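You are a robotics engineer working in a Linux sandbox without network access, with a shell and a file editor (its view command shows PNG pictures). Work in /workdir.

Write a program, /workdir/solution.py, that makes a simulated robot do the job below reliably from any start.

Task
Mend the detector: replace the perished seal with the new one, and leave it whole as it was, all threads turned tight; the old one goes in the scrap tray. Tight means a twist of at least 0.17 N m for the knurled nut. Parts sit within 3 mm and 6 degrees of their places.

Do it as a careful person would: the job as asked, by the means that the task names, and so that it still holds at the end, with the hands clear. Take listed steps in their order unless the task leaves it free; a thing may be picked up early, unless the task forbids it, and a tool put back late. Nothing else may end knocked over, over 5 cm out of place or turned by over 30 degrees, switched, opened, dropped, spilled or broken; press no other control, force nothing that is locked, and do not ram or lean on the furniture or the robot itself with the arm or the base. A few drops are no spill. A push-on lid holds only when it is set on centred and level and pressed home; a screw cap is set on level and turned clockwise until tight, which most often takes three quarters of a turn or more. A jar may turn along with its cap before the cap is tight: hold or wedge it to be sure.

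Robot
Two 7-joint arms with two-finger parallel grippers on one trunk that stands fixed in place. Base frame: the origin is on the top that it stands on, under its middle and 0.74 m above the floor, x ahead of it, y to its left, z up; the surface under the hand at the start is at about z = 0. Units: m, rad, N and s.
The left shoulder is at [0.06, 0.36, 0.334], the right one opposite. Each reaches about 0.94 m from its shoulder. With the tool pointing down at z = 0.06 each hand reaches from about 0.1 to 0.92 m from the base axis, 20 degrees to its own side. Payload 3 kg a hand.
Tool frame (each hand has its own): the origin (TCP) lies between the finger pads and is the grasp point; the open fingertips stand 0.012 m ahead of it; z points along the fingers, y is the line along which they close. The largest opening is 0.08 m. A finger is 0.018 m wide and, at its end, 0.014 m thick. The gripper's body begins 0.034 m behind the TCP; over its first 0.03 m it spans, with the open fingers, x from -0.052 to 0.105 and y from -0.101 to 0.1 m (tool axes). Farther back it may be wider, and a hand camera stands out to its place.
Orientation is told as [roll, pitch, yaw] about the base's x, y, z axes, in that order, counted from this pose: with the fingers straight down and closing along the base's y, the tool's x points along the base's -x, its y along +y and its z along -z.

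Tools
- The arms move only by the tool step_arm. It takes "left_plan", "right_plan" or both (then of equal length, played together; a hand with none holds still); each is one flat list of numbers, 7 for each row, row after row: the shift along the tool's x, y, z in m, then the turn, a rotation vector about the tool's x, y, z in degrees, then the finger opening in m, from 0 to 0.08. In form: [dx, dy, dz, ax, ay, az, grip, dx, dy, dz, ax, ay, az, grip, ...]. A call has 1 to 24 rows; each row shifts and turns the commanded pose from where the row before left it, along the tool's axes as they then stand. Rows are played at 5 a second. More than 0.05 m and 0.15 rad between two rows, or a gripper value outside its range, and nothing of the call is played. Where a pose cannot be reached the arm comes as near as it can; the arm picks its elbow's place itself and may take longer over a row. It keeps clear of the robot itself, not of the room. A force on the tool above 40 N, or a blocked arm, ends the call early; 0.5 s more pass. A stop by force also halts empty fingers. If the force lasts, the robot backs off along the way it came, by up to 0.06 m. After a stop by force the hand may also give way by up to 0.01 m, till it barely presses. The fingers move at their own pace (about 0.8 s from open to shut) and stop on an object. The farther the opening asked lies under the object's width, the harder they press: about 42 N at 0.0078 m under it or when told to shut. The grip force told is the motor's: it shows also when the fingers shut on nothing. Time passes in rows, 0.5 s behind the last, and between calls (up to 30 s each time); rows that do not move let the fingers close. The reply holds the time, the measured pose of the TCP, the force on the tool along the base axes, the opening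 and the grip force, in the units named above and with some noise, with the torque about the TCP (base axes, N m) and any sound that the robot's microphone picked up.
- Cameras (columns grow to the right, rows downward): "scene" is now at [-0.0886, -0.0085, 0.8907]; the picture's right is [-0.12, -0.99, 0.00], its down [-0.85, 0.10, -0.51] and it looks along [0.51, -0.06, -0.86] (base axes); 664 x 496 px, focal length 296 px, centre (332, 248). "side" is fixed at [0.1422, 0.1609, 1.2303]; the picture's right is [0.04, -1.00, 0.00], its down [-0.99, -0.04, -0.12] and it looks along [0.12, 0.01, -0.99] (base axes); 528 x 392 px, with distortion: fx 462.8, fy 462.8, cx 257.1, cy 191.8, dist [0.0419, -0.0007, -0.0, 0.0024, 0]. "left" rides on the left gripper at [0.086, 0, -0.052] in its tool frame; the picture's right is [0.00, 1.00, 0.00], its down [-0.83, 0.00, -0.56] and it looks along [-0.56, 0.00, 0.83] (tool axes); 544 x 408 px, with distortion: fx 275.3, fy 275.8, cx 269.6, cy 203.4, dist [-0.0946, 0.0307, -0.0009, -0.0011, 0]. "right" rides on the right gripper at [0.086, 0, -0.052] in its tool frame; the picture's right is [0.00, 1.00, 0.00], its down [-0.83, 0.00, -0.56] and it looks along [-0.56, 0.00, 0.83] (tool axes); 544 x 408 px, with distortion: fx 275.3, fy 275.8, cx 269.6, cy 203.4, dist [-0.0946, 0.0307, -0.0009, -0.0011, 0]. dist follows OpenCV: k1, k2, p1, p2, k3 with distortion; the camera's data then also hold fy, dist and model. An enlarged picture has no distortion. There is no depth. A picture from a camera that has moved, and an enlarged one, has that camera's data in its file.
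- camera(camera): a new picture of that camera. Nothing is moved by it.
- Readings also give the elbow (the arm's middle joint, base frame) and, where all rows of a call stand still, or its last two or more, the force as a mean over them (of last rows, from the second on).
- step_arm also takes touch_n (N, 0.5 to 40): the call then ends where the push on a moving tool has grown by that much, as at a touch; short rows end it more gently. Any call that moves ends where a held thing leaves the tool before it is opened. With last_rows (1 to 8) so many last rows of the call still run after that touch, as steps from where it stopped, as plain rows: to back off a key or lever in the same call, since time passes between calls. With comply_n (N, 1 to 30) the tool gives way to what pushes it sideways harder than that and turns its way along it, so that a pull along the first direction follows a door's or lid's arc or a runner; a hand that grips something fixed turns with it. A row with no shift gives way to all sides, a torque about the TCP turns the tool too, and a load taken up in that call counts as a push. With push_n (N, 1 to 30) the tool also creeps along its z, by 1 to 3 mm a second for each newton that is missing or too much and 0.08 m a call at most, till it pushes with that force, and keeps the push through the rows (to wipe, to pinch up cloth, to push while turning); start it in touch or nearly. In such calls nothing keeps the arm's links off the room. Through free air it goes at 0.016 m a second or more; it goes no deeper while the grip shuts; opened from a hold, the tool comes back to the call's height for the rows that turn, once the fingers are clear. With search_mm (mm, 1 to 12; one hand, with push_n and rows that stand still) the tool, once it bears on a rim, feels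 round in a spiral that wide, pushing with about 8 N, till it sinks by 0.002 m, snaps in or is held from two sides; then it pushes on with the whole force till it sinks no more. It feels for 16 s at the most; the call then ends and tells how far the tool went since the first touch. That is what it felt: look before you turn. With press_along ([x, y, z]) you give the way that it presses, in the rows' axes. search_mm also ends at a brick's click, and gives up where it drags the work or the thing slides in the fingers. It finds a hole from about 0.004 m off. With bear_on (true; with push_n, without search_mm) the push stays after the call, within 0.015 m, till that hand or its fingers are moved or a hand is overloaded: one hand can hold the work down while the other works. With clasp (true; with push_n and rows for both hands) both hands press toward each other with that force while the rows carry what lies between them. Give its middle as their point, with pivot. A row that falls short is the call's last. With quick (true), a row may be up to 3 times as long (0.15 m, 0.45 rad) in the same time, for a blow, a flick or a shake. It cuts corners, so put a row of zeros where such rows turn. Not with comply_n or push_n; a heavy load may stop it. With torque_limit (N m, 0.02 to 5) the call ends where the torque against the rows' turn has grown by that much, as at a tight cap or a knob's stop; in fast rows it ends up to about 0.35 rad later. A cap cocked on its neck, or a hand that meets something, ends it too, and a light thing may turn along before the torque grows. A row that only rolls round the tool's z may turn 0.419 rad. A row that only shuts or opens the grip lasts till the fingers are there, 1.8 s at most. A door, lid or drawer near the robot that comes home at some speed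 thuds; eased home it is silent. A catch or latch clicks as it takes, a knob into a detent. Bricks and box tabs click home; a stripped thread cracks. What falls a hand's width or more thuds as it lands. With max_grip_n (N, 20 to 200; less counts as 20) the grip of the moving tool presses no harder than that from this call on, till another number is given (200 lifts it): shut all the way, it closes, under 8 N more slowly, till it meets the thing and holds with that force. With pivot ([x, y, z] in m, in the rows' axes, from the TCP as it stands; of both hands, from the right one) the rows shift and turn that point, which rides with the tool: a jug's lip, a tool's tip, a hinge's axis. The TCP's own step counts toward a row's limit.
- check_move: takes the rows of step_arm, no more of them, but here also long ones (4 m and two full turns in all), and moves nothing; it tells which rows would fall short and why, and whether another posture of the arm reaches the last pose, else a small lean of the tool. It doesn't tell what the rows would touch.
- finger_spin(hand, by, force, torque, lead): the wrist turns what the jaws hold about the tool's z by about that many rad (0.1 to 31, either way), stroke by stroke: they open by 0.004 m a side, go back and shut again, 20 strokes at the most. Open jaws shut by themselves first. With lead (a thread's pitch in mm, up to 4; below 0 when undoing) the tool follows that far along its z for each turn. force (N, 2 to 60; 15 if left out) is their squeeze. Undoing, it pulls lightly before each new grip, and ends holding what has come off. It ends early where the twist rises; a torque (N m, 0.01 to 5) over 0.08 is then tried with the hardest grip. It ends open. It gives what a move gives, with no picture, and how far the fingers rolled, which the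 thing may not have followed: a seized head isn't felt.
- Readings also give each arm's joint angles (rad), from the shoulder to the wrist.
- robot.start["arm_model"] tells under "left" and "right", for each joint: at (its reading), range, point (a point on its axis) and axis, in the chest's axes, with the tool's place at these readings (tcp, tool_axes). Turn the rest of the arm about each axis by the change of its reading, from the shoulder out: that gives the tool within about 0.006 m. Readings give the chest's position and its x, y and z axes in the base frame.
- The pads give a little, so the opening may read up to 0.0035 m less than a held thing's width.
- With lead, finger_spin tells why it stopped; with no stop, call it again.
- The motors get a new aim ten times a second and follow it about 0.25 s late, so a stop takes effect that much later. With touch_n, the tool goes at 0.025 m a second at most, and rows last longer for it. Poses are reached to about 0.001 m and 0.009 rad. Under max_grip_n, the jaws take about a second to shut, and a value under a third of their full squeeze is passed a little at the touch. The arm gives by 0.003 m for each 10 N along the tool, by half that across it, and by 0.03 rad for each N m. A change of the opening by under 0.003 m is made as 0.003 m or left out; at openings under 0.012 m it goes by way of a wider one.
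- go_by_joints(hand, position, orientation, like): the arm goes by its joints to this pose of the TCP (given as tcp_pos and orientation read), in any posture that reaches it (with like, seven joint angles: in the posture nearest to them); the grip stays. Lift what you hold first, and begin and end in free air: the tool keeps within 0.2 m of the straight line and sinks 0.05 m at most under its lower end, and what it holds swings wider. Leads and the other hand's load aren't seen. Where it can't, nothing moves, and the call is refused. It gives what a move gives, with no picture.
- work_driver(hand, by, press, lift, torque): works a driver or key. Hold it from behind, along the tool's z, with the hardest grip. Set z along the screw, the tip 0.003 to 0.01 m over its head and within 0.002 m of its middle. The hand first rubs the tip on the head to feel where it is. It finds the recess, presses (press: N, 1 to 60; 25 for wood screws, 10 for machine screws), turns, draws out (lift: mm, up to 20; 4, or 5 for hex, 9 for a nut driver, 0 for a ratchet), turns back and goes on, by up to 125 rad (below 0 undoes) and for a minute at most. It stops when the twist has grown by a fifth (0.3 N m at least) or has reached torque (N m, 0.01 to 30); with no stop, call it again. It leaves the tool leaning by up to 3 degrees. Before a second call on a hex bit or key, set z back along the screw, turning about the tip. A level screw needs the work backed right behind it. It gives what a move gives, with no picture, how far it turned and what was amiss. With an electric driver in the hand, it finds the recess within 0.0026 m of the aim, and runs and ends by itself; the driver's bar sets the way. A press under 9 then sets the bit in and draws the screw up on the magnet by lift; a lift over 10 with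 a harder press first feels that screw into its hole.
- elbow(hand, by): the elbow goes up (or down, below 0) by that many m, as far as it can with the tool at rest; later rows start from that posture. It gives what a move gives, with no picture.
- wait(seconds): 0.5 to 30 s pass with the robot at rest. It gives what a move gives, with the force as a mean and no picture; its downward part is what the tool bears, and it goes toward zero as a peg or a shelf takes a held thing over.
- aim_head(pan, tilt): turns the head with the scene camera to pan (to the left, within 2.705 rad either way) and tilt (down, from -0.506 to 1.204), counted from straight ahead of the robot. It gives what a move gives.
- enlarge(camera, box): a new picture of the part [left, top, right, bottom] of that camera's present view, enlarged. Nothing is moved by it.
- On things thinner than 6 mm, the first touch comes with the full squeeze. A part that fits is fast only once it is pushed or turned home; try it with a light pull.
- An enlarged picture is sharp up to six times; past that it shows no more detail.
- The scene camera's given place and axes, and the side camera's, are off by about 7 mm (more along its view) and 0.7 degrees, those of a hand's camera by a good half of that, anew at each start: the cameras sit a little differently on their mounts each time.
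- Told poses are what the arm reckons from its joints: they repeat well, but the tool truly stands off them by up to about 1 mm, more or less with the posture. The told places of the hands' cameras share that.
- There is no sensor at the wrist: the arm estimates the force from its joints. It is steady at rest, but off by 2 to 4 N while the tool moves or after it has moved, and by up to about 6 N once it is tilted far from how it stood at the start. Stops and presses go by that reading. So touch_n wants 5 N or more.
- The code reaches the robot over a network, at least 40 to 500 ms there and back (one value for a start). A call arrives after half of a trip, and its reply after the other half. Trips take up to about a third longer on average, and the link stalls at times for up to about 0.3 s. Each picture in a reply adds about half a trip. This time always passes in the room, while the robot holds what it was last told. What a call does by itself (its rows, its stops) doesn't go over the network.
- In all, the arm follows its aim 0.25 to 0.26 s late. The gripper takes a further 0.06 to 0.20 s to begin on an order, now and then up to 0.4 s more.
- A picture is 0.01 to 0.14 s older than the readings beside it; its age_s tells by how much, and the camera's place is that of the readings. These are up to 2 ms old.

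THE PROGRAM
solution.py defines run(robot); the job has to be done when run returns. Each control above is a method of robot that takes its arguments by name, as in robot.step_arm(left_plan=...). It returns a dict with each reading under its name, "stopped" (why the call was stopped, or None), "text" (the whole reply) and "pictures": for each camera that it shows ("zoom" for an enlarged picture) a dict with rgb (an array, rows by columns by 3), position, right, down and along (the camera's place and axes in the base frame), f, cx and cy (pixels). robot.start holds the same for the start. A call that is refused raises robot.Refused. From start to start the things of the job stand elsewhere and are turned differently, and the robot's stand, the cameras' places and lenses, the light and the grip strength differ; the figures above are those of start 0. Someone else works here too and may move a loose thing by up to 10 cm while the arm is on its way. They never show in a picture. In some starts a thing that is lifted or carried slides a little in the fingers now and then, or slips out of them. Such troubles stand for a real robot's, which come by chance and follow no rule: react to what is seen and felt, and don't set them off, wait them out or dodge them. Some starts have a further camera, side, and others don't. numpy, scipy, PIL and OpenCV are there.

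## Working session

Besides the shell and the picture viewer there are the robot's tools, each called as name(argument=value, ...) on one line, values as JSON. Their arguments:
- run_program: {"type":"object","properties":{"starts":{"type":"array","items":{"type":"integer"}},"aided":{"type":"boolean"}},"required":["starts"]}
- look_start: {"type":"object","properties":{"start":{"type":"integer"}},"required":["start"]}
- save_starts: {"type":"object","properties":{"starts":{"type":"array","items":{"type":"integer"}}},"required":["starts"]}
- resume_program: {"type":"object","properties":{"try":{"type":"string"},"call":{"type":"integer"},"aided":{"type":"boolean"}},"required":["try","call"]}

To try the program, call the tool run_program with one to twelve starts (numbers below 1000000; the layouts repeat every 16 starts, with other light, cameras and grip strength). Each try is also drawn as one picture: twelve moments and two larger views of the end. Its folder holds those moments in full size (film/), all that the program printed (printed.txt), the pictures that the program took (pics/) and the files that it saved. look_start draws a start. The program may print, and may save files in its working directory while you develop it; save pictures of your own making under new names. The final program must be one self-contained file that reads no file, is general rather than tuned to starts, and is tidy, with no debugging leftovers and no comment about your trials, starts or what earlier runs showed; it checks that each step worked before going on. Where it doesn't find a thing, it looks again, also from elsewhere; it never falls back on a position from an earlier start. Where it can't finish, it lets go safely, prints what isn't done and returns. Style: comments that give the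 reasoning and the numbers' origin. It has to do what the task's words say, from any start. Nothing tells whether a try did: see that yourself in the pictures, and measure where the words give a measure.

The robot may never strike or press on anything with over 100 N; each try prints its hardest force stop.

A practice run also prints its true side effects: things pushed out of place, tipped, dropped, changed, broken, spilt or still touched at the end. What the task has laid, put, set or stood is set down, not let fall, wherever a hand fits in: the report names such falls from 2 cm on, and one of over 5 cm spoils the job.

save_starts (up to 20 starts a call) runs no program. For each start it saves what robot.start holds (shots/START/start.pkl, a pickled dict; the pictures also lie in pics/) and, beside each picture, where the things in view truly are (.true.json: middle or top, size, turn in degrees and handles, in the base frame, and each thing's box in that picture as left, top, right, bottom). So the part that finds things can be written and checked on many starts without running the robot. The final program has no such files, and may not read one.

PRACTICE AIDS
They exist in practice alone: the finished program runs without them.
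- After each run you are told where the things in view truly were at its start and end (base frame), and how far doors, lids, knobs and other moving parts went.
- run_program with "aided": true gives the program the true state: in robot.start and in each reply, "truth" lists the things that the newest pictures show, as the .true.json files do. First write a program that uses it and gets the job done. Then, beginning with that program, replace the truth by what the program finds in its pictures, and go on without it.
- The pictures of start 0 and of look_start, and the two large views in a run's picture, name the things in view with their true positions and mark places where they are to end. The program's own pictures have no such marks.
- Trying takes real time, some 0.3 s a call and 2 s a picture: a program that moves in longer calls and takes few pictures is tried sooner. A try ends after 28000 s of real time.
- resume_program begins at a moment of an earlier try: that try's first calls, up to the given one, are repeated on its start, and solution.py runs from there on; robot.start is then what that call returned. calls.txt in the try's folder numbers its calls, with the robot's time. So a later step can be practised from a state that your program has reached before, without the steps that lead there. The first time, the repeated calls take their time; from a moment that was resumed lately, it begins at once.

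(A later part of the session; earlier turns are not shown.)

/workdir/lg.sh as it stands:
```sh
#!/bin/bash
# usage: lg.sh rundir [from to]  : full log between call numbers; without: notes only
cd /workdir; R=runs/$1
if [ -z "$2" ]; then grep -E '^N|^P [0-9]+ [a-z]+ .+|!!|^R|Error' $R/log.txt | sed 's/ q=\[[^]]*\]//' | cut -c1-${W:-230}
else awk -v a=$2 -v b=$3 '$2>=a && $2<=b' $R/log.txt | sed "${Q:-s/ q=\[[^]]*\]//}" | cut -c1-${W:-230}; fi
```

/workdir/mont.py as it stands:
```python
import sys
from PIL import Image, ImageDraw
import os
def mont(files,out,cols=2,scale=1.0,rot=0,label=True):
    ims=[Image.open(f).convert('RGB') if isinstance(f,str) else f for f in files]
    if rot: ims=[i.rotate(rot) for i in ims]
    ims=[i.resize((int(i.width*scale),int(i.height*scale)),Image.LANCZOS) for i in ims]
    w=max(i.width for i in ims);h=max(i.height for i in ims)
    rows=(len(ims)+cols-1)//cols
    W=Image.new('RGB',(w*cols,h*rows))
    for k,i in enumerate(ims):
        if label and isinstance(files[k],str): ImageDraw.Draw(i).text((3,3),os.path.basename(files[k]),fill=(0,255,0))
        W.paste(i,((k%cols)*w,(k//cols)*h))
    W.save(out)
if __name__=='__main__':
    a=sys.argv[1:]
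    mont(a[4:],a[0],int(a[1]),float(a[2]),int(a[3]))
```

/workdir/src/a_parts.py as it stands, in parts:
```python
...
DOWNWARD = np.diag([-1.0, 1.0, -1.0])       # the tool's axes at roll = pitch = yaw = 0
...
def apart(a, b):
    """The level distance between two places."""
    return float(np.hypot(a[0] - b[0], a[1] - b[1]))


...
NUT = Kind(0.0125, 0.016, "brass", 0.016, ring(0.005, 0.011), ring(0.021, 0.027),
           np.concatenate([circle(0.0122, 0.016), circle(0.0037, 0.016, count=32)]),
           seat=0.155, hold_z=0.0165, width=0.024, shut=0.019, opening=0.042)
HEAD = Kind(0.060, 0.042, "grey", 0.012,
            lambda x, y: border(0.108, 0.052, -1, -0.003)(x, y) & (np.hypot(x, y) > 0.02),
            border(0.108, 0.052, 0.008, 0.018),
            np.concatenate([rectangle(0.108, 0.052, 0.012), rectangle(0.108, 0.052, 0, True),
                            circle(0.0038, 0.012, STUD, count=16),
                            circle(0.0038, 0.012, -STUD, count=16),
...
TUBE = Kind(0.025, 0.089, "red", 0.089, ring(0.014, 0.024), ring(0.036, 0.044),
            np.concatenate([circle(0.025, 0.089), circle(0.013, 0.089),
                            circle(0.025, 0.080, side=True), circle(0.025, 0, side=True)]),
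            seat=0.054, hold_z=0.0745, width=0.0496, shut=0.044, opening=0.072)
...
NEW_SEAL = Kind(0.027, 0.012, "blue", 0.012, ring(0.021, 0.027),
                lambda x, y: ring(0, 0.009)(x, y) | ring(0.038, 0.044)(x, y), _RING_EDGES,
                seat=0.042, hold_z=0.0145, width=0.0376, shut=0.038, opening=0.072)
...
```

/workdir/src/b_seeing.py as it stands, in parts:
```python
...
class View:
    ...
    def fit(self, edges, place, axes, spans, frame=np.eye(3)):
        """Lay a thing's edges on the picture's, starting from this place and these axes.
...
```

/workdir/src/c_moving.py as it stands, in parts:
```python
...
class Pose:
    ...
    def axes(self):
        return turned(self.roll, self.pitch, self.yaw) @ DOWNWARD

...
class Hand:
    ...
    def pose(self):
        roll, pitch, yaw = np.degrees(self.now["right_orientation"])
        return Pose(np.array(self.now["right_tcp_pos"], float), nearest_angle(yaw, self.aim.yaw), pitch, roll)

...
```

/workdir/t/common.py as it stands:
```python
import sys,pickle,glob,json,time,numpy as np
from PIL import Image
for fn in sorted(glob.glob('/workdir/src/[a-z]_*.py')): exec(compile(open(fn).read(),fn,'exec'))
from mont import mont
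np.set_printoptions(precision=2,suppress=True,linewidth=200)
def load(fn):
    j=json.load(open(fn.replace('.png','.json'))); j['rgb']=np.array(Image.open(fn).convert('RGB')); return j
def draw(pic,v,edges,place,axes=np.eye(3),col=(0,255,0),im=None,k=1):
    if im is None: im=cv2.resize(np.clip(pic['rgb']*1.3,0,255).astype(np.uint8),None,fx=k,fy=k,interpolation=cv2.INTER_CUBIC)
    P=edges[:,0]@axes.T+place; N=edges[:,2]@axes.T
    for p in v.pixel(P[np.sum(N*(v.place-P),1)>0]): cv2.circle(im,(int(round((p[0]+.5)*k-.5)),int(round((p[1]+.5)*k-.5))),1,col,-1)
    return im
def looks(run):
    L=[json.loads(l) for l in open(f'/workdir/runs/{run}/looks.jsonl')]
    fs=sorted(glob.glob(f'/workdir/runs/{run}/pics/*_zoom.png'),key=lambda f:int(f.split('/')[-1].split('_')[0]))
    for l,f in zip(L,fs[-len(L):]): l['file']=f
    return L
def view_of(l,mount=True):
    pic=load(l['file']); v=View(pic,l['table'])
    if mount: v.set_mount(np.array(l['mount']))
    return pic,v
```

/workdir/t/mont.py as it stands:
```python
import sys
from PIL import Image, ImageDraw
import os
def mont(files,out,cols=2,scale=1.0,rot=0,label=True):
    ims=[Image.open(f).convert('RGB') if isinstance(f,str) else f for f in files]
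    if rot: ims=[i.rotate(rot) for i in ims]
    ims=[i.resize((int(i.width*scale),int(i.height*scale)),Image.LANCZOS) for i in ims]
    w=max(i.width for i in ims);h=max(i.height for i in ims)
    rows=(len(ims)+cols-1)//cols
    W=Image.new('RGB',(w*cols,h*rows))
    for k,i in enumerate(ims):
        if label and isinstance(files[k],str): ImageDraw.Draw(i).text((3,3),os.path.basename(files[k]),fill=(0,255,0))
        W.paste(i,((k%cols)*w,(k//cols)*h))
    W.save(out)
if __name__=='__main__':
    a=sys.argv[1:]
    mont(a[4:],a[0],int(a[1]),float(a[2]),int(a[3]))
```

```bash
cd /workdir && Q=p W=420 ./lg.sh 030_start2 120 152 | grep '^m' | uniq | sed 's/F\[[^]]*\] Mz=[^ ]* w=[^ ]* gf=[^ ]*//' | cut -c1-330; python3 - <<'E'
import json,glob,numpy as np
for d in sorted(glob.glob('runs/030_*')+glob.glob('runs/029_*')):
    try: L=[json.loads(l) for l in open(d+'/looks.jsonl')]
    except: continue
    seen={}
    for l in L:
        for t in l['truth'] or []:
            if t['name'] in('seal','scrap tray','leaflet'):
                c=tuple(t.get('centre',t.get('top'))[:2])
                if t['name'] not in seen: seen[t['name']]=c
                elif np.hypot(*(np.array(c)-seen[t['name']]))>0.004 and l['held']!='new seal': print(d,l['n'],t['name'],seen[t['name']],c); seen[t['name']]=c
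E
```

```text
m 120 t=295.7 11 [133.5 -8.7 74.0] [0.1 0.1 153.2]  {'touch_n': 5} TOUCH  q=[0.80 0.12 0.50 2.83 -0.27 0.22 -1.11]
m 121 t=297.1 1 [133.4 -8.7 74.0] [0.0 0.1 153.2]     q=[0.80 0.12 0.50 2.83 -0.27 0.21 -1.11]
m 122 t=298.4 2 [133.5 -9.0 119.0] [0.0 0.1 153.2]     q=[0.77 -0.10 0.63 2.85 0.16 0.37 -1.42]
m 124 t=300.5 4 [134.2 -9.5 254.8] [0.0 0.1 153.2]     q=[0.89 -0.54 0.49 2.76 0.31 0.89 -1.55]
m 125 t=304.8 17 [191.1 182.6 254.2] [-0.1 0.2 18.0]     q=[0.48 0.18 0.87 2.13 -0.18 0.91 1.15]
m 126 t=305.9 1 [190.4 181.6 225.0] [0.0 0.1 18.2]     q=[0.51 0.24 0.85 2.15 -0.24 0.84 1.18]
m 127 t=310.5 19 [190.4 182.1 225.6] [0.5 74.1 -51.7]     q=[-0.18 0.70 1.35 2.36 1.41 0.53 0.58]
m 128 t=312.0 3 [190.9 181.2 194.5] [0.2 74.3 -51.7]     q=[-0.12 0.77 1.27 2.35 1.41 0.52 0.51]
m 129 t=315.5 13 [190.4 182.2 129.8] [0.3 74.3 -51.7]  {'touch_n': 7}   q=[-0.00 0.91 1.12 2.29 1.41 0.49 0.37]
m 130 t=318.6 11 [190.9 181.3 74.6] [-0.8 73.9 -52.7]  {'touch_n': 7}   q=[0.07 1.03 1.02 2.22 1.39 0.48 0.29]
m 131 t=321.4 10 [191.0 181.2 55.6] [-0.8 73.8 -52.7]  {'touch_n': 7}   q=[0.09 1.07 0.98 2.20 1.38 0.48 0.26]
m 133 t=323.5 1 [192.5 180.9 55.8] [0.9 73.4 -51.1]     q=[0.09 1.06 0.98 2.20 1.38 0.47 0.25]
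m 134 t=326.2 9 [190.7 181.9 89.7] [0.5 74.0 -51.6]     q=[0.05 0.99 1.04 2.24 1.40 0.48 0.30]
m 135 t=330.7 18 [190.5 182.6 125.7] [0.4 74.1 -51.6]     q=[0.01 0.91 1.11 2.28 1.42 0.49 0.36]
m 136 t=333.7 10 [190.5 181.5 225.5] [0.4 74.0 -51.6]     q=[-0.18 0.69 1.35 2.37 1.42 0.54 0.58]
m 139 t=338.4 14 [241.8 -206.5 224.3] [0.0 45.0 -15.2]     q=[-1.84 0.68 2.14 2.82 0.00 1.31 0.85]
m 140 t=340.1 4 [242.1 -205.9 130.2] [0.0 45.2 -15.0]     q=[-1.50 0.35 1.79 2.85 0.14 1.03 0.57]
m 143 t=342.5 1 [241.9 -209.8 130.0] [0.0 45.1 -13.4]     q=[-1.50 0.35 1.79 2.84 0.12 1.04 0.56]
m 144 t=344.1 4 [241.7 -209.5 59.2] [0.0 45.2 -13.5]     q=[-0.80 0.41 1.06 2.81 0.06 0.81 0.52]
m 145 t=347.1 10 [241.5 -209.7 31.6] [0.2 44.8 -13.4]  {'touch_n': 7}   q=[-0.67 0.51 0.89 2.79 -0.03 0.73 0.56]
m 147 t=349.1 1 [241.6 -209.7 31.6] [0.2 44.7 -13.4]     q=[-0.67 0.50 0.89 2.79 -0.03 0.72 0.56]
m 148 t=351.0 5 [241.0 -209.7 128.7] [-0.3 44.9 -13.6]     q=[-1.54 0.30 1.85 2.85 0.18 1.04 0.51]
m 150 t=353.1 3 [241.8 -209.9 220.0] [-0.1 44.9 -13.6]     q=[-1.87 0.63 2.17 2.81 0.02 1.32 0.79]
m 151 t=356.1 11 [242.0 -209.3 219.7] [0.1 3.0 21.8]    !! ["right hand out of reach, approached as far as the arm can: row 11 (row 11: the arm would meet the robot's body; short by 0.0 m and 0.07 rad)"] q=[-1.61 1.39 2.11 3.03 -0.97 1.47 1.05]
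runs/030_start1 177 seal (0.188, -0.008) (0.235, 0.14)
runs/030_start13 174 seal (0.299, -0.037) (0.266, 0.075)
runs/030_start15 179 seal (0.139, 0.008) (0.335, 0.14)
runs/030_start3 189 seal (0.186, -0.046) (0.335, 0.139)
```

```bash
cd /workdir && for s in 1 3 13 15; do echo == $s; awk '$1=="m" && $4!="go_by_joints" && $4!="aim_head"' runs/030_start$s/log.txt | awk 'NR%14==3' | sed 's/F\[.*q=/q=/' | cut -c1-120; done; cat dev/kin.py | head -50
```

```text
== 1
m 12 t=14.2 3 [234.2 144.4 217.8] [0.0 0.0 -0.1] q=[0.73 0.13 0.51 2.25 -0.09 0.79 1.30]
m 34 t=73.5 24 [234.8 99.8 177.1] [0.1 -0.2 34.7] q=[0.49 0.11 0.71 2.42 -0.12 0.64 0.69]
m 53 t=126.4 1 [334.1 15.0 45.6] [-0.1 0.0 99.1] q=[0.47 0.41 0.39 2.47 -0.49 0.33 -0.43]
m 67 t=199.3 24 [235.2 182.4 180.6] [0.2 -0.1 34.7] q=[0.76 0.30 0.50 2.14 -0.21 0.74 0.80]
m 86 t=230.2 1 [234.3 140.4 204.4] [0.2 -0.3 89.9] q=[0.56 0.15 0.68 2.27 -0.14 0.74 -0.24]
m 104 t=257.1 2 [233.7 140.7 163.9] [0.0 0.2 90.0] q=[0.59 0.26 0.64 2.28 -0.25 0.67 -0.16]
m 123 t=289.0 19 [241.7 131.3 223.7] [0.6 73.9 -51.6] q=[0.29 0.20 0.63 2.41 1.56 1.10 0.58]
m 143 t=324.3 1 [258.0 -239.8 31.5] [0.1 44.9 -36.7] q=[-0.08 0.27 0.29 2.82 0.74 0.77 0.13]
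m 169 t=357.9 2 [234.7 140.7 194.7] [-0.1 0.1 128.0] q=[-0.65 -0.48 1.86 2.24 0.62 0.85 -1.43]
m 190 t=391.1 9 [233.5 141.0 264.0] [-0.2 0.2 90.2] q=[-0.45 -0.58 1.57 2.18 0.67 1.07 -0.81]
m 210 t=421.0 2 [233.8 140.9 189.8] [0.2 -0.2 89.8] q=[-0.99 -0.25 2.23 2.27 0.30 0.73 -0.55]
m 230 t=448.6 14 [233.4 181.8 224.2] [-0.1 0.1 145.0] q=[-1.13 -0.27 2.37 2.11 0.24 0.85 -1.44]
m 246 t=520.2 3 [233.4 182.1 213.6] [-0.1 0.0 145.5] q=[-1.16 -0.28 2.40 2.12 0.26 0.83 -1.46]
m 265 t=542.9 11 [233.2 100.6 177.7] [0.0 -0.3 144.9] q=[-0.84 -0.17 2.06 2.41 0.26 0.66 -1.50]
m 280 t=617.8 14 [232.8 99.5 171.8] [0.2 0.2 145.1] q=[-0.96 -0.16 2.18 2.42 0.22 0.65 -1.48]
m 295 t=660.2 3 [235.2 100.3 215.6] [-0.1 -0.2 90.4] q=[-0.60 -0.01 1.81 2.40 0.02 0.74 -0.39]
m 309 t=695.5 finger_spin [236.0 182.8 171.7] [0.0 0.1 70.7] q=[-0.79 -0.66 1.98 2.09 0.78 0.92 -0.49]
m 324 t=741.4 15 [233.9 99.9 171.4] [0.0 0.3 144.0] q=[-0.72 -0.27 1.95 2.41 0.39 0.67 -1.58]
== 3
m 12 t=16.2 3 [330.0 139.9 217.5] [0.0 0.0 0.0] q=[0.64 0.22 0.45 2.12 -0.13 0.82 1.17]
m 34 t=79.0 24 [337.0 98.3 176.9] [0.0 -0.1 34.3] q=[0.45 0.23 0.58 2.26 -0.20 0.69 0.57]
m 52 t=139.2 7 [336.6 98.6 183.6] [-0.1 0.0 34.9] q=[0.50 0.20 0.53 2.26 -0.16 0.71 0.53]
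m 71 t=173.4 5 [336.3 181.7 171.1] [0.3 0.2 90.1] q=[0.48 0.47 0.66 1.98 -0.39 0.82 -0.22]
m 87 t=252.6 1 [337.1 181.1 181.3] [0.1 -0.1 89.7] q=[0.50 0.44 0.63 1.98 -0.35 0.83 -0.24]
m 106 t=285.7 6 [335.8 139.9 203.7] [0.1 0.4 90.2] q=[0.38 0.30 0.70 2.11 -0.27 0.82 -0.32]
m 124 t=314.2 1 [336.1 139.9 162.4] [-0.1 0.1 89.8] q=[0.45 0.38 0.63 2.13 -0.33 0.73 -0.27]
m 143 t=344.2 6 [343.8 130.3 225.5] [-0.1 0.2 18.0] q=[0.51 0.22 0.55 2.12 -0.15 0.84 0.84]
m 162 t=384.5 10 [319.8 -227.4 32.7] [0.1 45.0 -2.3] q=[-0.15 0.43 0.43 2.53 0.10 0.97 0.27]
m 182 t=415.0 13 [336.4 140.0 130.0] [0.0 0.0 52.0] q=[0.19 0.58 0.89 2.11 -0.67 0.76 0.60]
m 203 t=447.4 1 [336.5 140.5 188.7] [-0.1 0.0 90.1] q=[0.01 0.55 1.11 2.09 -0.65 0.90 -0.07]
m 224 t=478.2 5 [335.9 140.0 166.3] [-0.3 0.0 90.0] q=[0.07 0.56 1.03 2.10 -0.67 0.84 -0.06]
m 243 t=505.5 1 [336.2 180.2 215.9] [0.0 -0.2 145.2] q=[0.09 0.63 1.13 1.94 -0.67 1.02 -1.00]
m 259 t=577.6 3 [337.5 180.7 212.5] [-0.2 0.3 144.9] q=[0.11 0.62 1.11 1.94 -0.67 1.01 -1.00]
m 278 t=606.3 11 [336.8 98.8 185.6] [-0.2 0.0 145.0] q=[-0.07 0.38 1.10 2.24 -0.50 0.78 -1.16]
== 13
m 12 t=13.1 3 [265.9 80.3 218.4] [0.1 0.2 -45.3] q=[0.39 -0.03 0.74 2.42 0.03 0.74 1.90]
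m 35 t=69.8 24 [236.7 44.4 176.9] [-0.4 -0.1 -11.0] q=[0.08 -0.10 1.10 2.58 0.14 0.62 1.25]
m 54 t=120.3 1 [341.5 -125.6 46.4] [-0.1 -0.1 54.7] q=[0.23 0.25 0.33 2.77 -0.55 0.15 0.14]
m 68 t=185.0 24 [295.4 102.6 179.7] [0.0 0.1 -10.9] q=[0.38 0.19 0.71 2.32 -0.20 0.69 1.43]
m 87 t=221.1 6 [266.6 73.9 215.8] [0.1 0.1 44.9] q=[-0.18 -0.10 1.31 2.43 0.15 0.74 0.23]
m 105 t=247.9 8 [266.5 72.9 204.5] [-0.1 0.3 44.5] q=[-0.43 -0.27 1.56 2.43 0.40 0.76 0.06]
m 125 t=274.0 3 [117.5 123.7 224.6] [0.0 -0.2 68.4] q=[0.30 -0.07 1.15 2.41 0.09 0.76 0.20]
m 142 t=307.4 4 [144.7 -83.8 129.6] [-0.1 45.2 29.9] q=[0.39 0.08 0.66 2.62 0.35 1.18 0.28]
m 164 t=332.6 5 [300.1 -39.4 209.9] [0.0 0.0 128.2] q=[0.50 -0.27 0.45 2.69 0.18 0.70 -1.44]
m 185 t=362.5 5 [116.7 123.9 264.8] [0.2 -0.1 83.4] q=[0.58 -0.14 0.86 2.36 0.15 0.88 -0.11]
m 204 t=389.0 10 [368.1 -226.8 15.2] [0.1 -0.3 38.9] q=[0.34 0.32 -0.02 2.84 -0.38 -0.03 0.01]
m 224 t=415.6 4 [291.8 -153.2 17.2] [-0.1 0.3 42.0] q=[0.54 0.31 -0.04 2.84 -0.98 -0.01 0.74]
m 240 t=470.5 24 [296.3 103.0 171.5] [-0.1 0.2 100.3] q=[0.37 0.22 0.73 2.32 -0.24 0.67 -0.48]
m 259 t=508.6 2 [237.1 45.9 214.3] [-0.2 0.1 99.4] q=[0.24 -0.21 0.94 2.55 0.25 0.73 -0.76]
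m 274 t=577.5 24 [236.6 45.3 168.6] [0.4 0.0 100.2] q=[0.22 -0.04 0.94 2.58 0.07 0.58 -0.64]
m 289 t=618.0 finger_spin [236.4 45.2 171.1] [0.0 -0.1 54.8] q=[0.33 -0.04 0.84 2.59 0.06 0.58 0.16]
m 304 t=653.2 finger_spin [294.6 103.3 171.6] [0.0 -0.1 24.9] q=[0.53 0.19 0.56 2.33 -0.17 0.66 0.79]
m 319 t=691.0 5 [237.1 44.4 171.7] [-0.2 0.1 59.6] q=[0.51 -0.04 0.65 2.59 0.04 0.59 0.09]
== 15
m 12 t=13.9 3 [337.9 144.1 217.4] [0.0 0.0 0.0] q=[0.83 0.23 0.25 2.10 -0.07 0.83 1.12]
m 34 t=67.4 24 [336.1 100.0 175.8] [0.2 -0.1 34.7] q=[0.62 0.21 0.41 2.26 -0.13 0.69 0.52]
m 52 t=130.4 1 [336.1 99.7 214.7] [0.0 -0.5 89.7] q=[0.50 0.14 0.54 2.25 -0.10 0.77 -0.47]
m 69 t=173.5 24 [336.1 181.6 175.1] [-0.2 -0.3 34.5] q=[0.73 0.40 0.39 1.99 -0.22 0.79 0.64]
m 88 t=237.3 7 [336.2 -9.1 24.0] [-0.1 0.2 96.6] q=[0.55 0.43 0.27 2.51 -0.50 0.24 -0.41]
m 106 t=265.4 11 [186.9 215.8 13.9] [-0.1 0.0 122.8] q=[0.84 0.76 0.48 1.99 -0.66 0.55 -0.35]
m 125 t=293.5 11 [111.6 191.1 75.0] [0.1 0.0 129.9] q=[0.85 0.56 0.60 2.17 -0.57 0.58 -0.40]
m 141 t=329.1 10 [343.4 131.1 225.0] [0.3 74.3 -51.7] q=[0.17 0.38 0.61 2.19 1.33 1.14 0.69]
m 164 t=364.4 7 [140.1 8.7 57.2] [0.0 0.1 137.8] q=[0.74 0.24 0.49 2.75 -0.55 0.22 -0.65]
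m 185 t=395.9 1 [112.6 190.1 133.7] [-0.1 -0.2 129.7] q=[0.76 0.42 0.70 2.20 -0.44 0.66 -0.48]
m 205 t=425.6 2 [188.6 216.0 61.5] [0.2 -0.1 122.7] q=[0.79 0.66 0.55 2.02 -0.58 0.62 -0.41]
m 225 t=454.0 2 [337.6 -10.2 35.7] [0.0 0.0 96.6] q=[0.46 0.41 0.34 2.52 -0.51 0.27 -0.41]
import numpy as np, pickle
from scipy.spatial.transform import Rotation as Rot
d=pickle.load(open('/workdir/shots/0/start.pkl','rb'))
M=d['arm_model']; CH=np.array(d['chest position'])
R0=np.diag([-1.,1,-1])
def fk(h,q,full=False):
    m=M[h]; R=np.eye(3); t=np.zeros(3); pts=[];axs=[]
    for i in range(7):
        a=np.array(m['axis'][i]);a/=np.linalg.norm(a); p=np.array(m['point'][i])
        pts.append(R@p+t+CH); axs.append(R@a)
        Ri=Rot.from_rotvec(a*(q[i]-m['at'][i])).as_matrix()
        t=t+R@(p-Ri@p); R=R@Ri
    p=R@np.array(m['tcp'])+t+CH; Rt=R@np.array(m['tool_axes']).T
    return (p,Rt,np.array(pts),np.array(axs)) if full else (p,Rt)
def ik(h,p,R,q0,it=100,null=0.0):
    q=np.array(q0,float); rng=np.array(M[h]['range'])
    for _ in range(it):
        pc,Rc,pts,axs=fk(h,q,True)
        e=np.r_[p-pc,Rot.from_matrix(R@Rc.T).as_rotvec()*0.3]
        if np.abs(e).max()<1e-4: break
        J=np.vstack([np.cross(axs,pc-pts).T,axs.T*0.3])
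        dq=J.T@np.linalg.solve(J@J.T+1e-4*np.eye(6),e)
        dq*=min(1,0.3/np.abs(dq).max())
        q=np.clip(q+dq,rng[:,0],rng[:,1])
    return q,np.abs(e).max()
def ori(r,p,y): return Rot.from_euler('xyz',[r,p,y],degrees=True).as_matrix()@R0
if __name__=='__main__':
    print(fk('right',[0.716,0.211,0.314,2.271,-0.108,0.67,-0.459]))
    print(fk('right',[-0.08,0.459,1.126,2.238,-0.611,0.792,-3.442]))
```

```bash
cd /workdir && cat > t/t4.py <<'E'
exec(open('/workdir/t/common.py').read())
K={'knurled nut':NUT,'vent head':HEAD,'sight tube':TUBE,'new seal':NEW_SEAL}
TN={'new seal':'seal'}; MID={'knurled nut':8,'vent head':21,'sight tube':40,'new seal':6}
rows=[]
for d in sorted(glob.glob('/workdir/runs/030_*')):
    run=d.split('/')[-1]
    for l in looks(run):
        if l['held'] not in K or l['camera']!='right': continue
        pic,v=view_of(l)
        if pic['f']<300: continue
        kind=K[l['held']]; pose=Pose(np.array(l['place']),*l['angles'])
        c=[t for t in l['truth'] if t['name']==TN.get(l['held'],l['held']) and apart(t['centre'],pose.place)<0.01]
        if not c: continue
        tr=(np.array(c[0]['centre'])-pose.place)@pose.axes*1000; tr[2]-=kind.hold_z*1000-MID[l['held']]
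        edges=kind.edges
        if kind is NEW_SEAL: edges=edges*[1.22,l['width']/0.054,1]
        pivot=edges-[[0,0,kind.hold_z],[0,0,0],[0,0,0]]
        o1,s1=v.fit(pivot,pose.place,pose.axes@DOWNWARD,[0,0,0.01,0,14,0],pose.axes)
        o2,s2=v.fit(pivot,pose.place,pose.axes@DOWNWARD,[0,0,0.01,0,0,0],pose.axes)
        rows.append((l['held'],run[4:],l['n'],tr.round(1),c[0]['tilt'],'z,tilt %.1f %.1f %.2f'%(o1[2]*1000,o1[4],s1),'z %.1f %.2f'%(o2[2]*1000,s2)))
for r in sorted(rows,key=lambda r:r[0]):
    if r[1] in('start1','start3','start13','start15'): print(*r)
E
python3 t/t4.py
```

```text
knurled nut start1 45 [0.1 0.8 4.2] 0 z,tilt 2.7 1.0 0.39 z 2.6 0.38
knurled nut start1 49 [-0.4  0.5  4.4] 0 z,tilt 2.8 -0.4 0.51 z 2.8 0.50
knurled nut start1 74 [-0.1  0.5  4.6] 0 z,tilt 3.0 -0.6 0.46 z 3.0 0.43
knurled nut start1 79 [0.4 0.2 3.2] 0 z,tilt 3.4 -1.2 0.41 z 3.4 0.45
knurled nut start1 228 [ 0.5  0.5 -0. ] 0 z,tilt -0.7 -1.3 0.36 z -0.8 0.40
knurled nut start1 233 [ 0.1  0.5 -0.5] 0 z,tilt -1.8 -1.2 0.61 z -1.7 0.60
knurled nut start1 258 [ 2.6 -0.4  0.1] 0 z,tilt -0.5 0.6 0.87 z -0.4 0.88
knurled nut start1 263 [2.  0.3 0.2] 0 z,tilt -0.1 0.9 0.86 z -0.1 0.86
knurled nut start13 46 [1.1 0.  5.6] 0 z,tilt 5.6 -0.4 0.44 z 5.6 0.43
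knurled nut start13 50 [1.2 0.5 4.7] 0 z,tilt 5.8 -1.2 0.36 z 5.6 0.40
knurled nut start13 76 [1.8 0.2 4.1] 0 z,tilt 5.3 -1.7 0.45 z 5.1 0.40
knurled nut start13 81 [1.  0.4 3.9] 0 z,tilt 5.0 -1.0 0.43 z 5.0 0.42
knurled nut start13 226 [-0.2  0.3 -0. ] 0 z,tilt -0.1 -1.7 0.40 z -0.3 0.36
knurled nut start13 231 [-1.5  0.6  0.5] 0 z,tilt 10.4 -5.8 0.51 z 0.0 0.33
knurled nut start13 256 [-0.6  0.5  0.2] 0 z,tilt 0.2 -0.2 0.39 z 0.1 0.38
knurled nut start13 263 [-0.2  0.4  0.2] 1 z,tilt 0.5 -1.4 0.45 z 0.4 0.41
knurled nut start15 53 [1.8 0.1 5.2] 1 z,tilt 6.1 -1.5 0.45 z 6.0 0.42
knurled nut start15 57 [ 2.5 -0.1  4.9] 0 z,tilt 5.3 0.4 0.69 z 5.3 0.66
knurled nut start15 82 [1.5 0.3 4.8] 0 z,tilt 5.2 -1.7 0.45 z 5.0 0.44
knurled nut start15 87 [ 1.6 -0.3  4. ] 0 z,tilt 4.9 -0.9 0.39 z 4.8 0.42
knurled nut start15 228 [-0.3 -0.   0.4] 0 z,tilt 0.1 -0.5 0.43 z 0.0 0.42
knurled nut start15 233 [ 0.  -0.3  0.4] 0 z,tilt 0.8 -1.5 0.40 z 0.6 0.39
knurled nut start3 59 [ 0.7 -0.4  7.4] 1 z,tilt 6.5 -0.9 0.29 z 6.6 0.27
knurled nut start3 63 [ 0.5 -0.3  6.7] 1 z,tilt 5.8 -1.9 0.45 z 5.7 0.44
knurled nut start3 95 [ 0.6 -0.4  5.4] 3 z,tilt 6.2 -4.2 0.32 z 6.7 0.22
knurled nut start3 100 [0.5 0.2 6.1] 3 z,tilt 6.3 -4.1 0.34 z 6.3 0.30
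knurled nut start3 240 [ 1.  -0.1  0. ] 0 z,tilt 0.0 -0.3 0.32 z 0.0 0.32
knurled nut start3 245 [ 1.2 -0.2 -0.2] 0 z,tilt 0.2 0.0 0.55 z 0.3 0.54
knurled nut start3 270 [ 1.5 -0.3  0.2] 0 z,tilt -0.1 -1.2 0.39 z -0.1 0.37
knurled nut start3 274 [ 1.9 -0.3  0.1] 0 z,tilt 0.8 -2.0 0.45 z 0.4 0.44
new seal start1 166 [0.8 0.4 0.4] 0 z,tilt -2.0 7.6 0.57 z 2.4 0.40
new seal start1 171 [ 0.8  0.3 -0.1] 0 z,tilt -2.0 7.1 0.60 z 1.9 0.42
new seal start13 163 [-2.6  0.1  0.2] 0 z,tilt -1.3 6.2 0.53 z -3.2 0.40
new seal start13 168 [-1.4  1.1  0.3] 0 z,tilt -1.1 6.5 0.44 z 2.2 0.36
new seal start15 168 [-1.1  0.2  0.5] 0 z,tilt -1.1 7.6 0.47 z 2.7 0.39
new seal start15 173 [-1.2  0.6  0.3] 0 z,tilt -1.1 6.2 0.49 z -1.2 0.34
new seal start3 178 [ 2.2 -0.1  0.1] 0 z,tilt -2.3 7.6 0.56 z 2.5 0.43
new seal start3 183 [ 2.4 -0.1 -0.5] 0 z,tilt -4.4 11.4 0.38 z 2.9 0.48
sight tube start1 108 [ 1.3  0.6 -0.2] 1 z,tilt -1.3 0.8 0.45 z -1.1 0.45
sight tube start1 111 [0.8 0.1 0.1] 1 z,tilt -1.0 0.7 0.48 z -1.1 0.45
sight tube start1 115 [ 1.2 -0.  -0. ] 0 z,tilt -1.4 0.6 0.49 z -1.5 0.46
sight tube start1 188 [2.5 0.8 0.3] 1 z,tilt -0.5 -0.1 0.67 z -0.5 0.67
sight tube start1 192 [ 2.3  0.9 -0.2] 1 z,tilt -0.2 -0.3 0.38 z -0.1 0.39
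sight tube start13 111 [-0.1  0.1 -0.4] 1 z,tilt -1.7 -0.7 0.48 z -1.6 0.44
sight tube start13 114 [ 0.5  0.6 -1.3] 0 z,tilt -1.7 0.0 0.66 z -1.7 0.67
sight tube start13 118 [ 0.2 -0.1 -1.9] 0 z,tilt -8.9 16.7 0.53 z -1.7 0.33
sight tube start13 184 [-0.8  0.5  0. ] 0 z,tilt -0.1 0.4 0.39 z -0.2 0.37
sight tube start13 190 [-0.7 -0.1  0.3] 0 z,tilt -8.4 13.1 0.37 z -0.3 0.42
sight tube start15 115 [0.7 0.1 0.6] 1 z,tilt 0.0 -0.2 0.55 z 0.0 0.53
sight tube start15 118 [0.9 0.6 0.1] 1 z,tilt -0.5 0.0 0.52 z -0.5 0.51
sight tube start15 123 [0.9 0.7 0.2] 0 z,tilt 0.7 0.4 0.47 z 0.8 0.43
sight tube start15 189 [ 0.2 -0.3  0.4] 0 z,tilt -0.2 0.1 0.39 z -0.2 0.37
sight tube start15 193 [0.7 0.6 0.3] 0 z,tilt -0.2 0.1 0.73 z -0.2 0.75
sight tube start3 129 [-0.8 -0.2 -0.7] 1 z,tilt -2.7 -1.2 0.32 z -2.4 0.29
sight tube start3 132 [-0.4  0.4 -0.4] 0 z,tilt -2.2 0.5 0.39 z -2.2 0.37
sight tube start3 136 [-1.5 -0.2 -0.8] 0 z,tilt -3.2 0.4 0.33 z -3.2 0.34
sight tube start3 199 [ 1.9 -0.5  0.6] 0 z,tilt -0.3 0.3 0.38 z -0.3 0.41
sight tube start3 204 [ 2.5 -0.4  1.2] 0 z,tilt 0.6 -0.2 0.39 z 0.6 0.37
```

```bash
cd /workdir && cat > t/t5.py <<'E'
exec(open('/workdir/t/common.py').read())
ims=[]
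for run,n in (('030_start1',166),('030_start1',171),('030_start3',183),('030_start1',174),('030_start1',177),('030_start1',145)):
    l=[l for l in looks(run) if l['n']==n][0]; pic,v=view_of(l); pose=Pose(np.array(l['place']),*l['angles'])
    if l['held']:
        edges=NEW_SEAL.edges*[1.22,l['width']/0.054,1]-[[0,0,NEW_SEAL.hold_z],[0,0,0],[0,0,0]]
        ims.append(Image.fromarray(draw(pic,v,edges,pose.place,pose.axes@DOWNWARD)))
    else: ims.append(Image.fromarray(pic['rgb']))
mont(ims,'/tmp/m.png',3,1)
E
python3 t/t5.py
```

```text
(no output)
```

View /tmp/m.png

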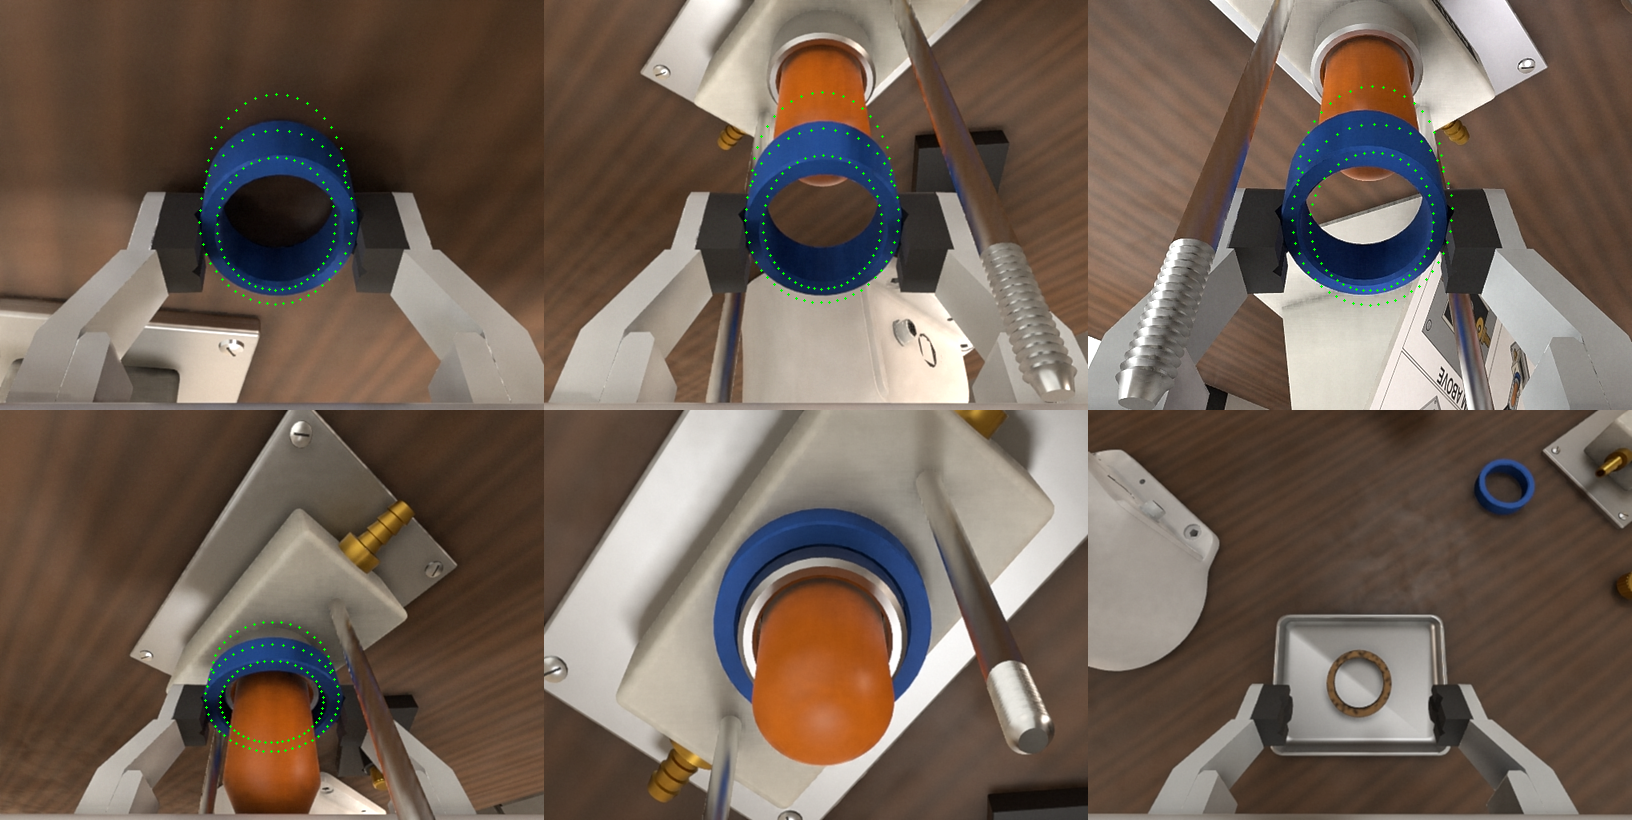

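```bash
cd /workdir && sed -i 's/edges\*\[1.22,/edges*[1.0,/' t/t4.py && python3 t/t4.py | grep seal; sed -i "s/if r\[1\] in('start1','start3','start13','start15'): print/if True: print/" t/t4.py; sed -i "s/K={'knurled nut':NUT,'vent head':HEAD/K={'vent head':HEAD/; s/,'sight tube':TUBE,'new seal':NEW_SEAL}/}/; s/if t\['name'\]==TN.get(l\['held'\],l\['held'\]) and apart(t\['centre'\],pose.place)<0.01/if t['name']==TN.get(l['held'],l['held'])/" t/t4.py; python3 t/t4.py | head -40; grep -n "head" runs/030_start1/looks.jsonl | sed -n 20p | cut -c1-300
```

```text
new seal start1 166 [0.8 0.4 0.4] 0 z,tilt -0.7 0.4 0.60 z -0.7 0.59
new seal start1 171 [ 0.8  0.3 -0.1] 0 z,tilt -1.0 0.0 0.71 z -0.9 0.71
new seal start13 163 [-2.6  0.1  0.2] 0 z,tilt -0.1 -0.0 0.56 z -0.1 0.57
new seal start13 168 [-1.4  1.1  0.3] 0 z,tilt -0.5 0.7 0.46 z -0.2 0.48
new seal start15 168 [-1.1  0.2  0.5] 0 z,tilt -0.1 0.6 0.65 z -0.0 0.57
new seal start15 173 [-1.2  0.6  0.3] 0 z,tilt -0.4 0.7 0.57 z -0.2 0.53
new seal start3 178 [ 2.2 -0.1  0.1] 0 z,tilt -0.9 -0.9 0.58 z -0.6 0.59
new seal start3 183 [ 2.4 -0.1 -0.5] 0 z,tilt 0.2 0.0 0.43 z 0.1 0.45
20:{"n": 79, "camera": "right", "mount": [-0.0018829823854711841, 0.002432637948594552, -0.006930121227210394, -2.5995988407782762e-05, 0.00019557361262542892, -0.000606415972908982], "table": [0.25827813148498535, 0.2372068166732788, 4.11867094039917], "place": [0.3844, 0.0661, 0.0557], "angles": [
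```

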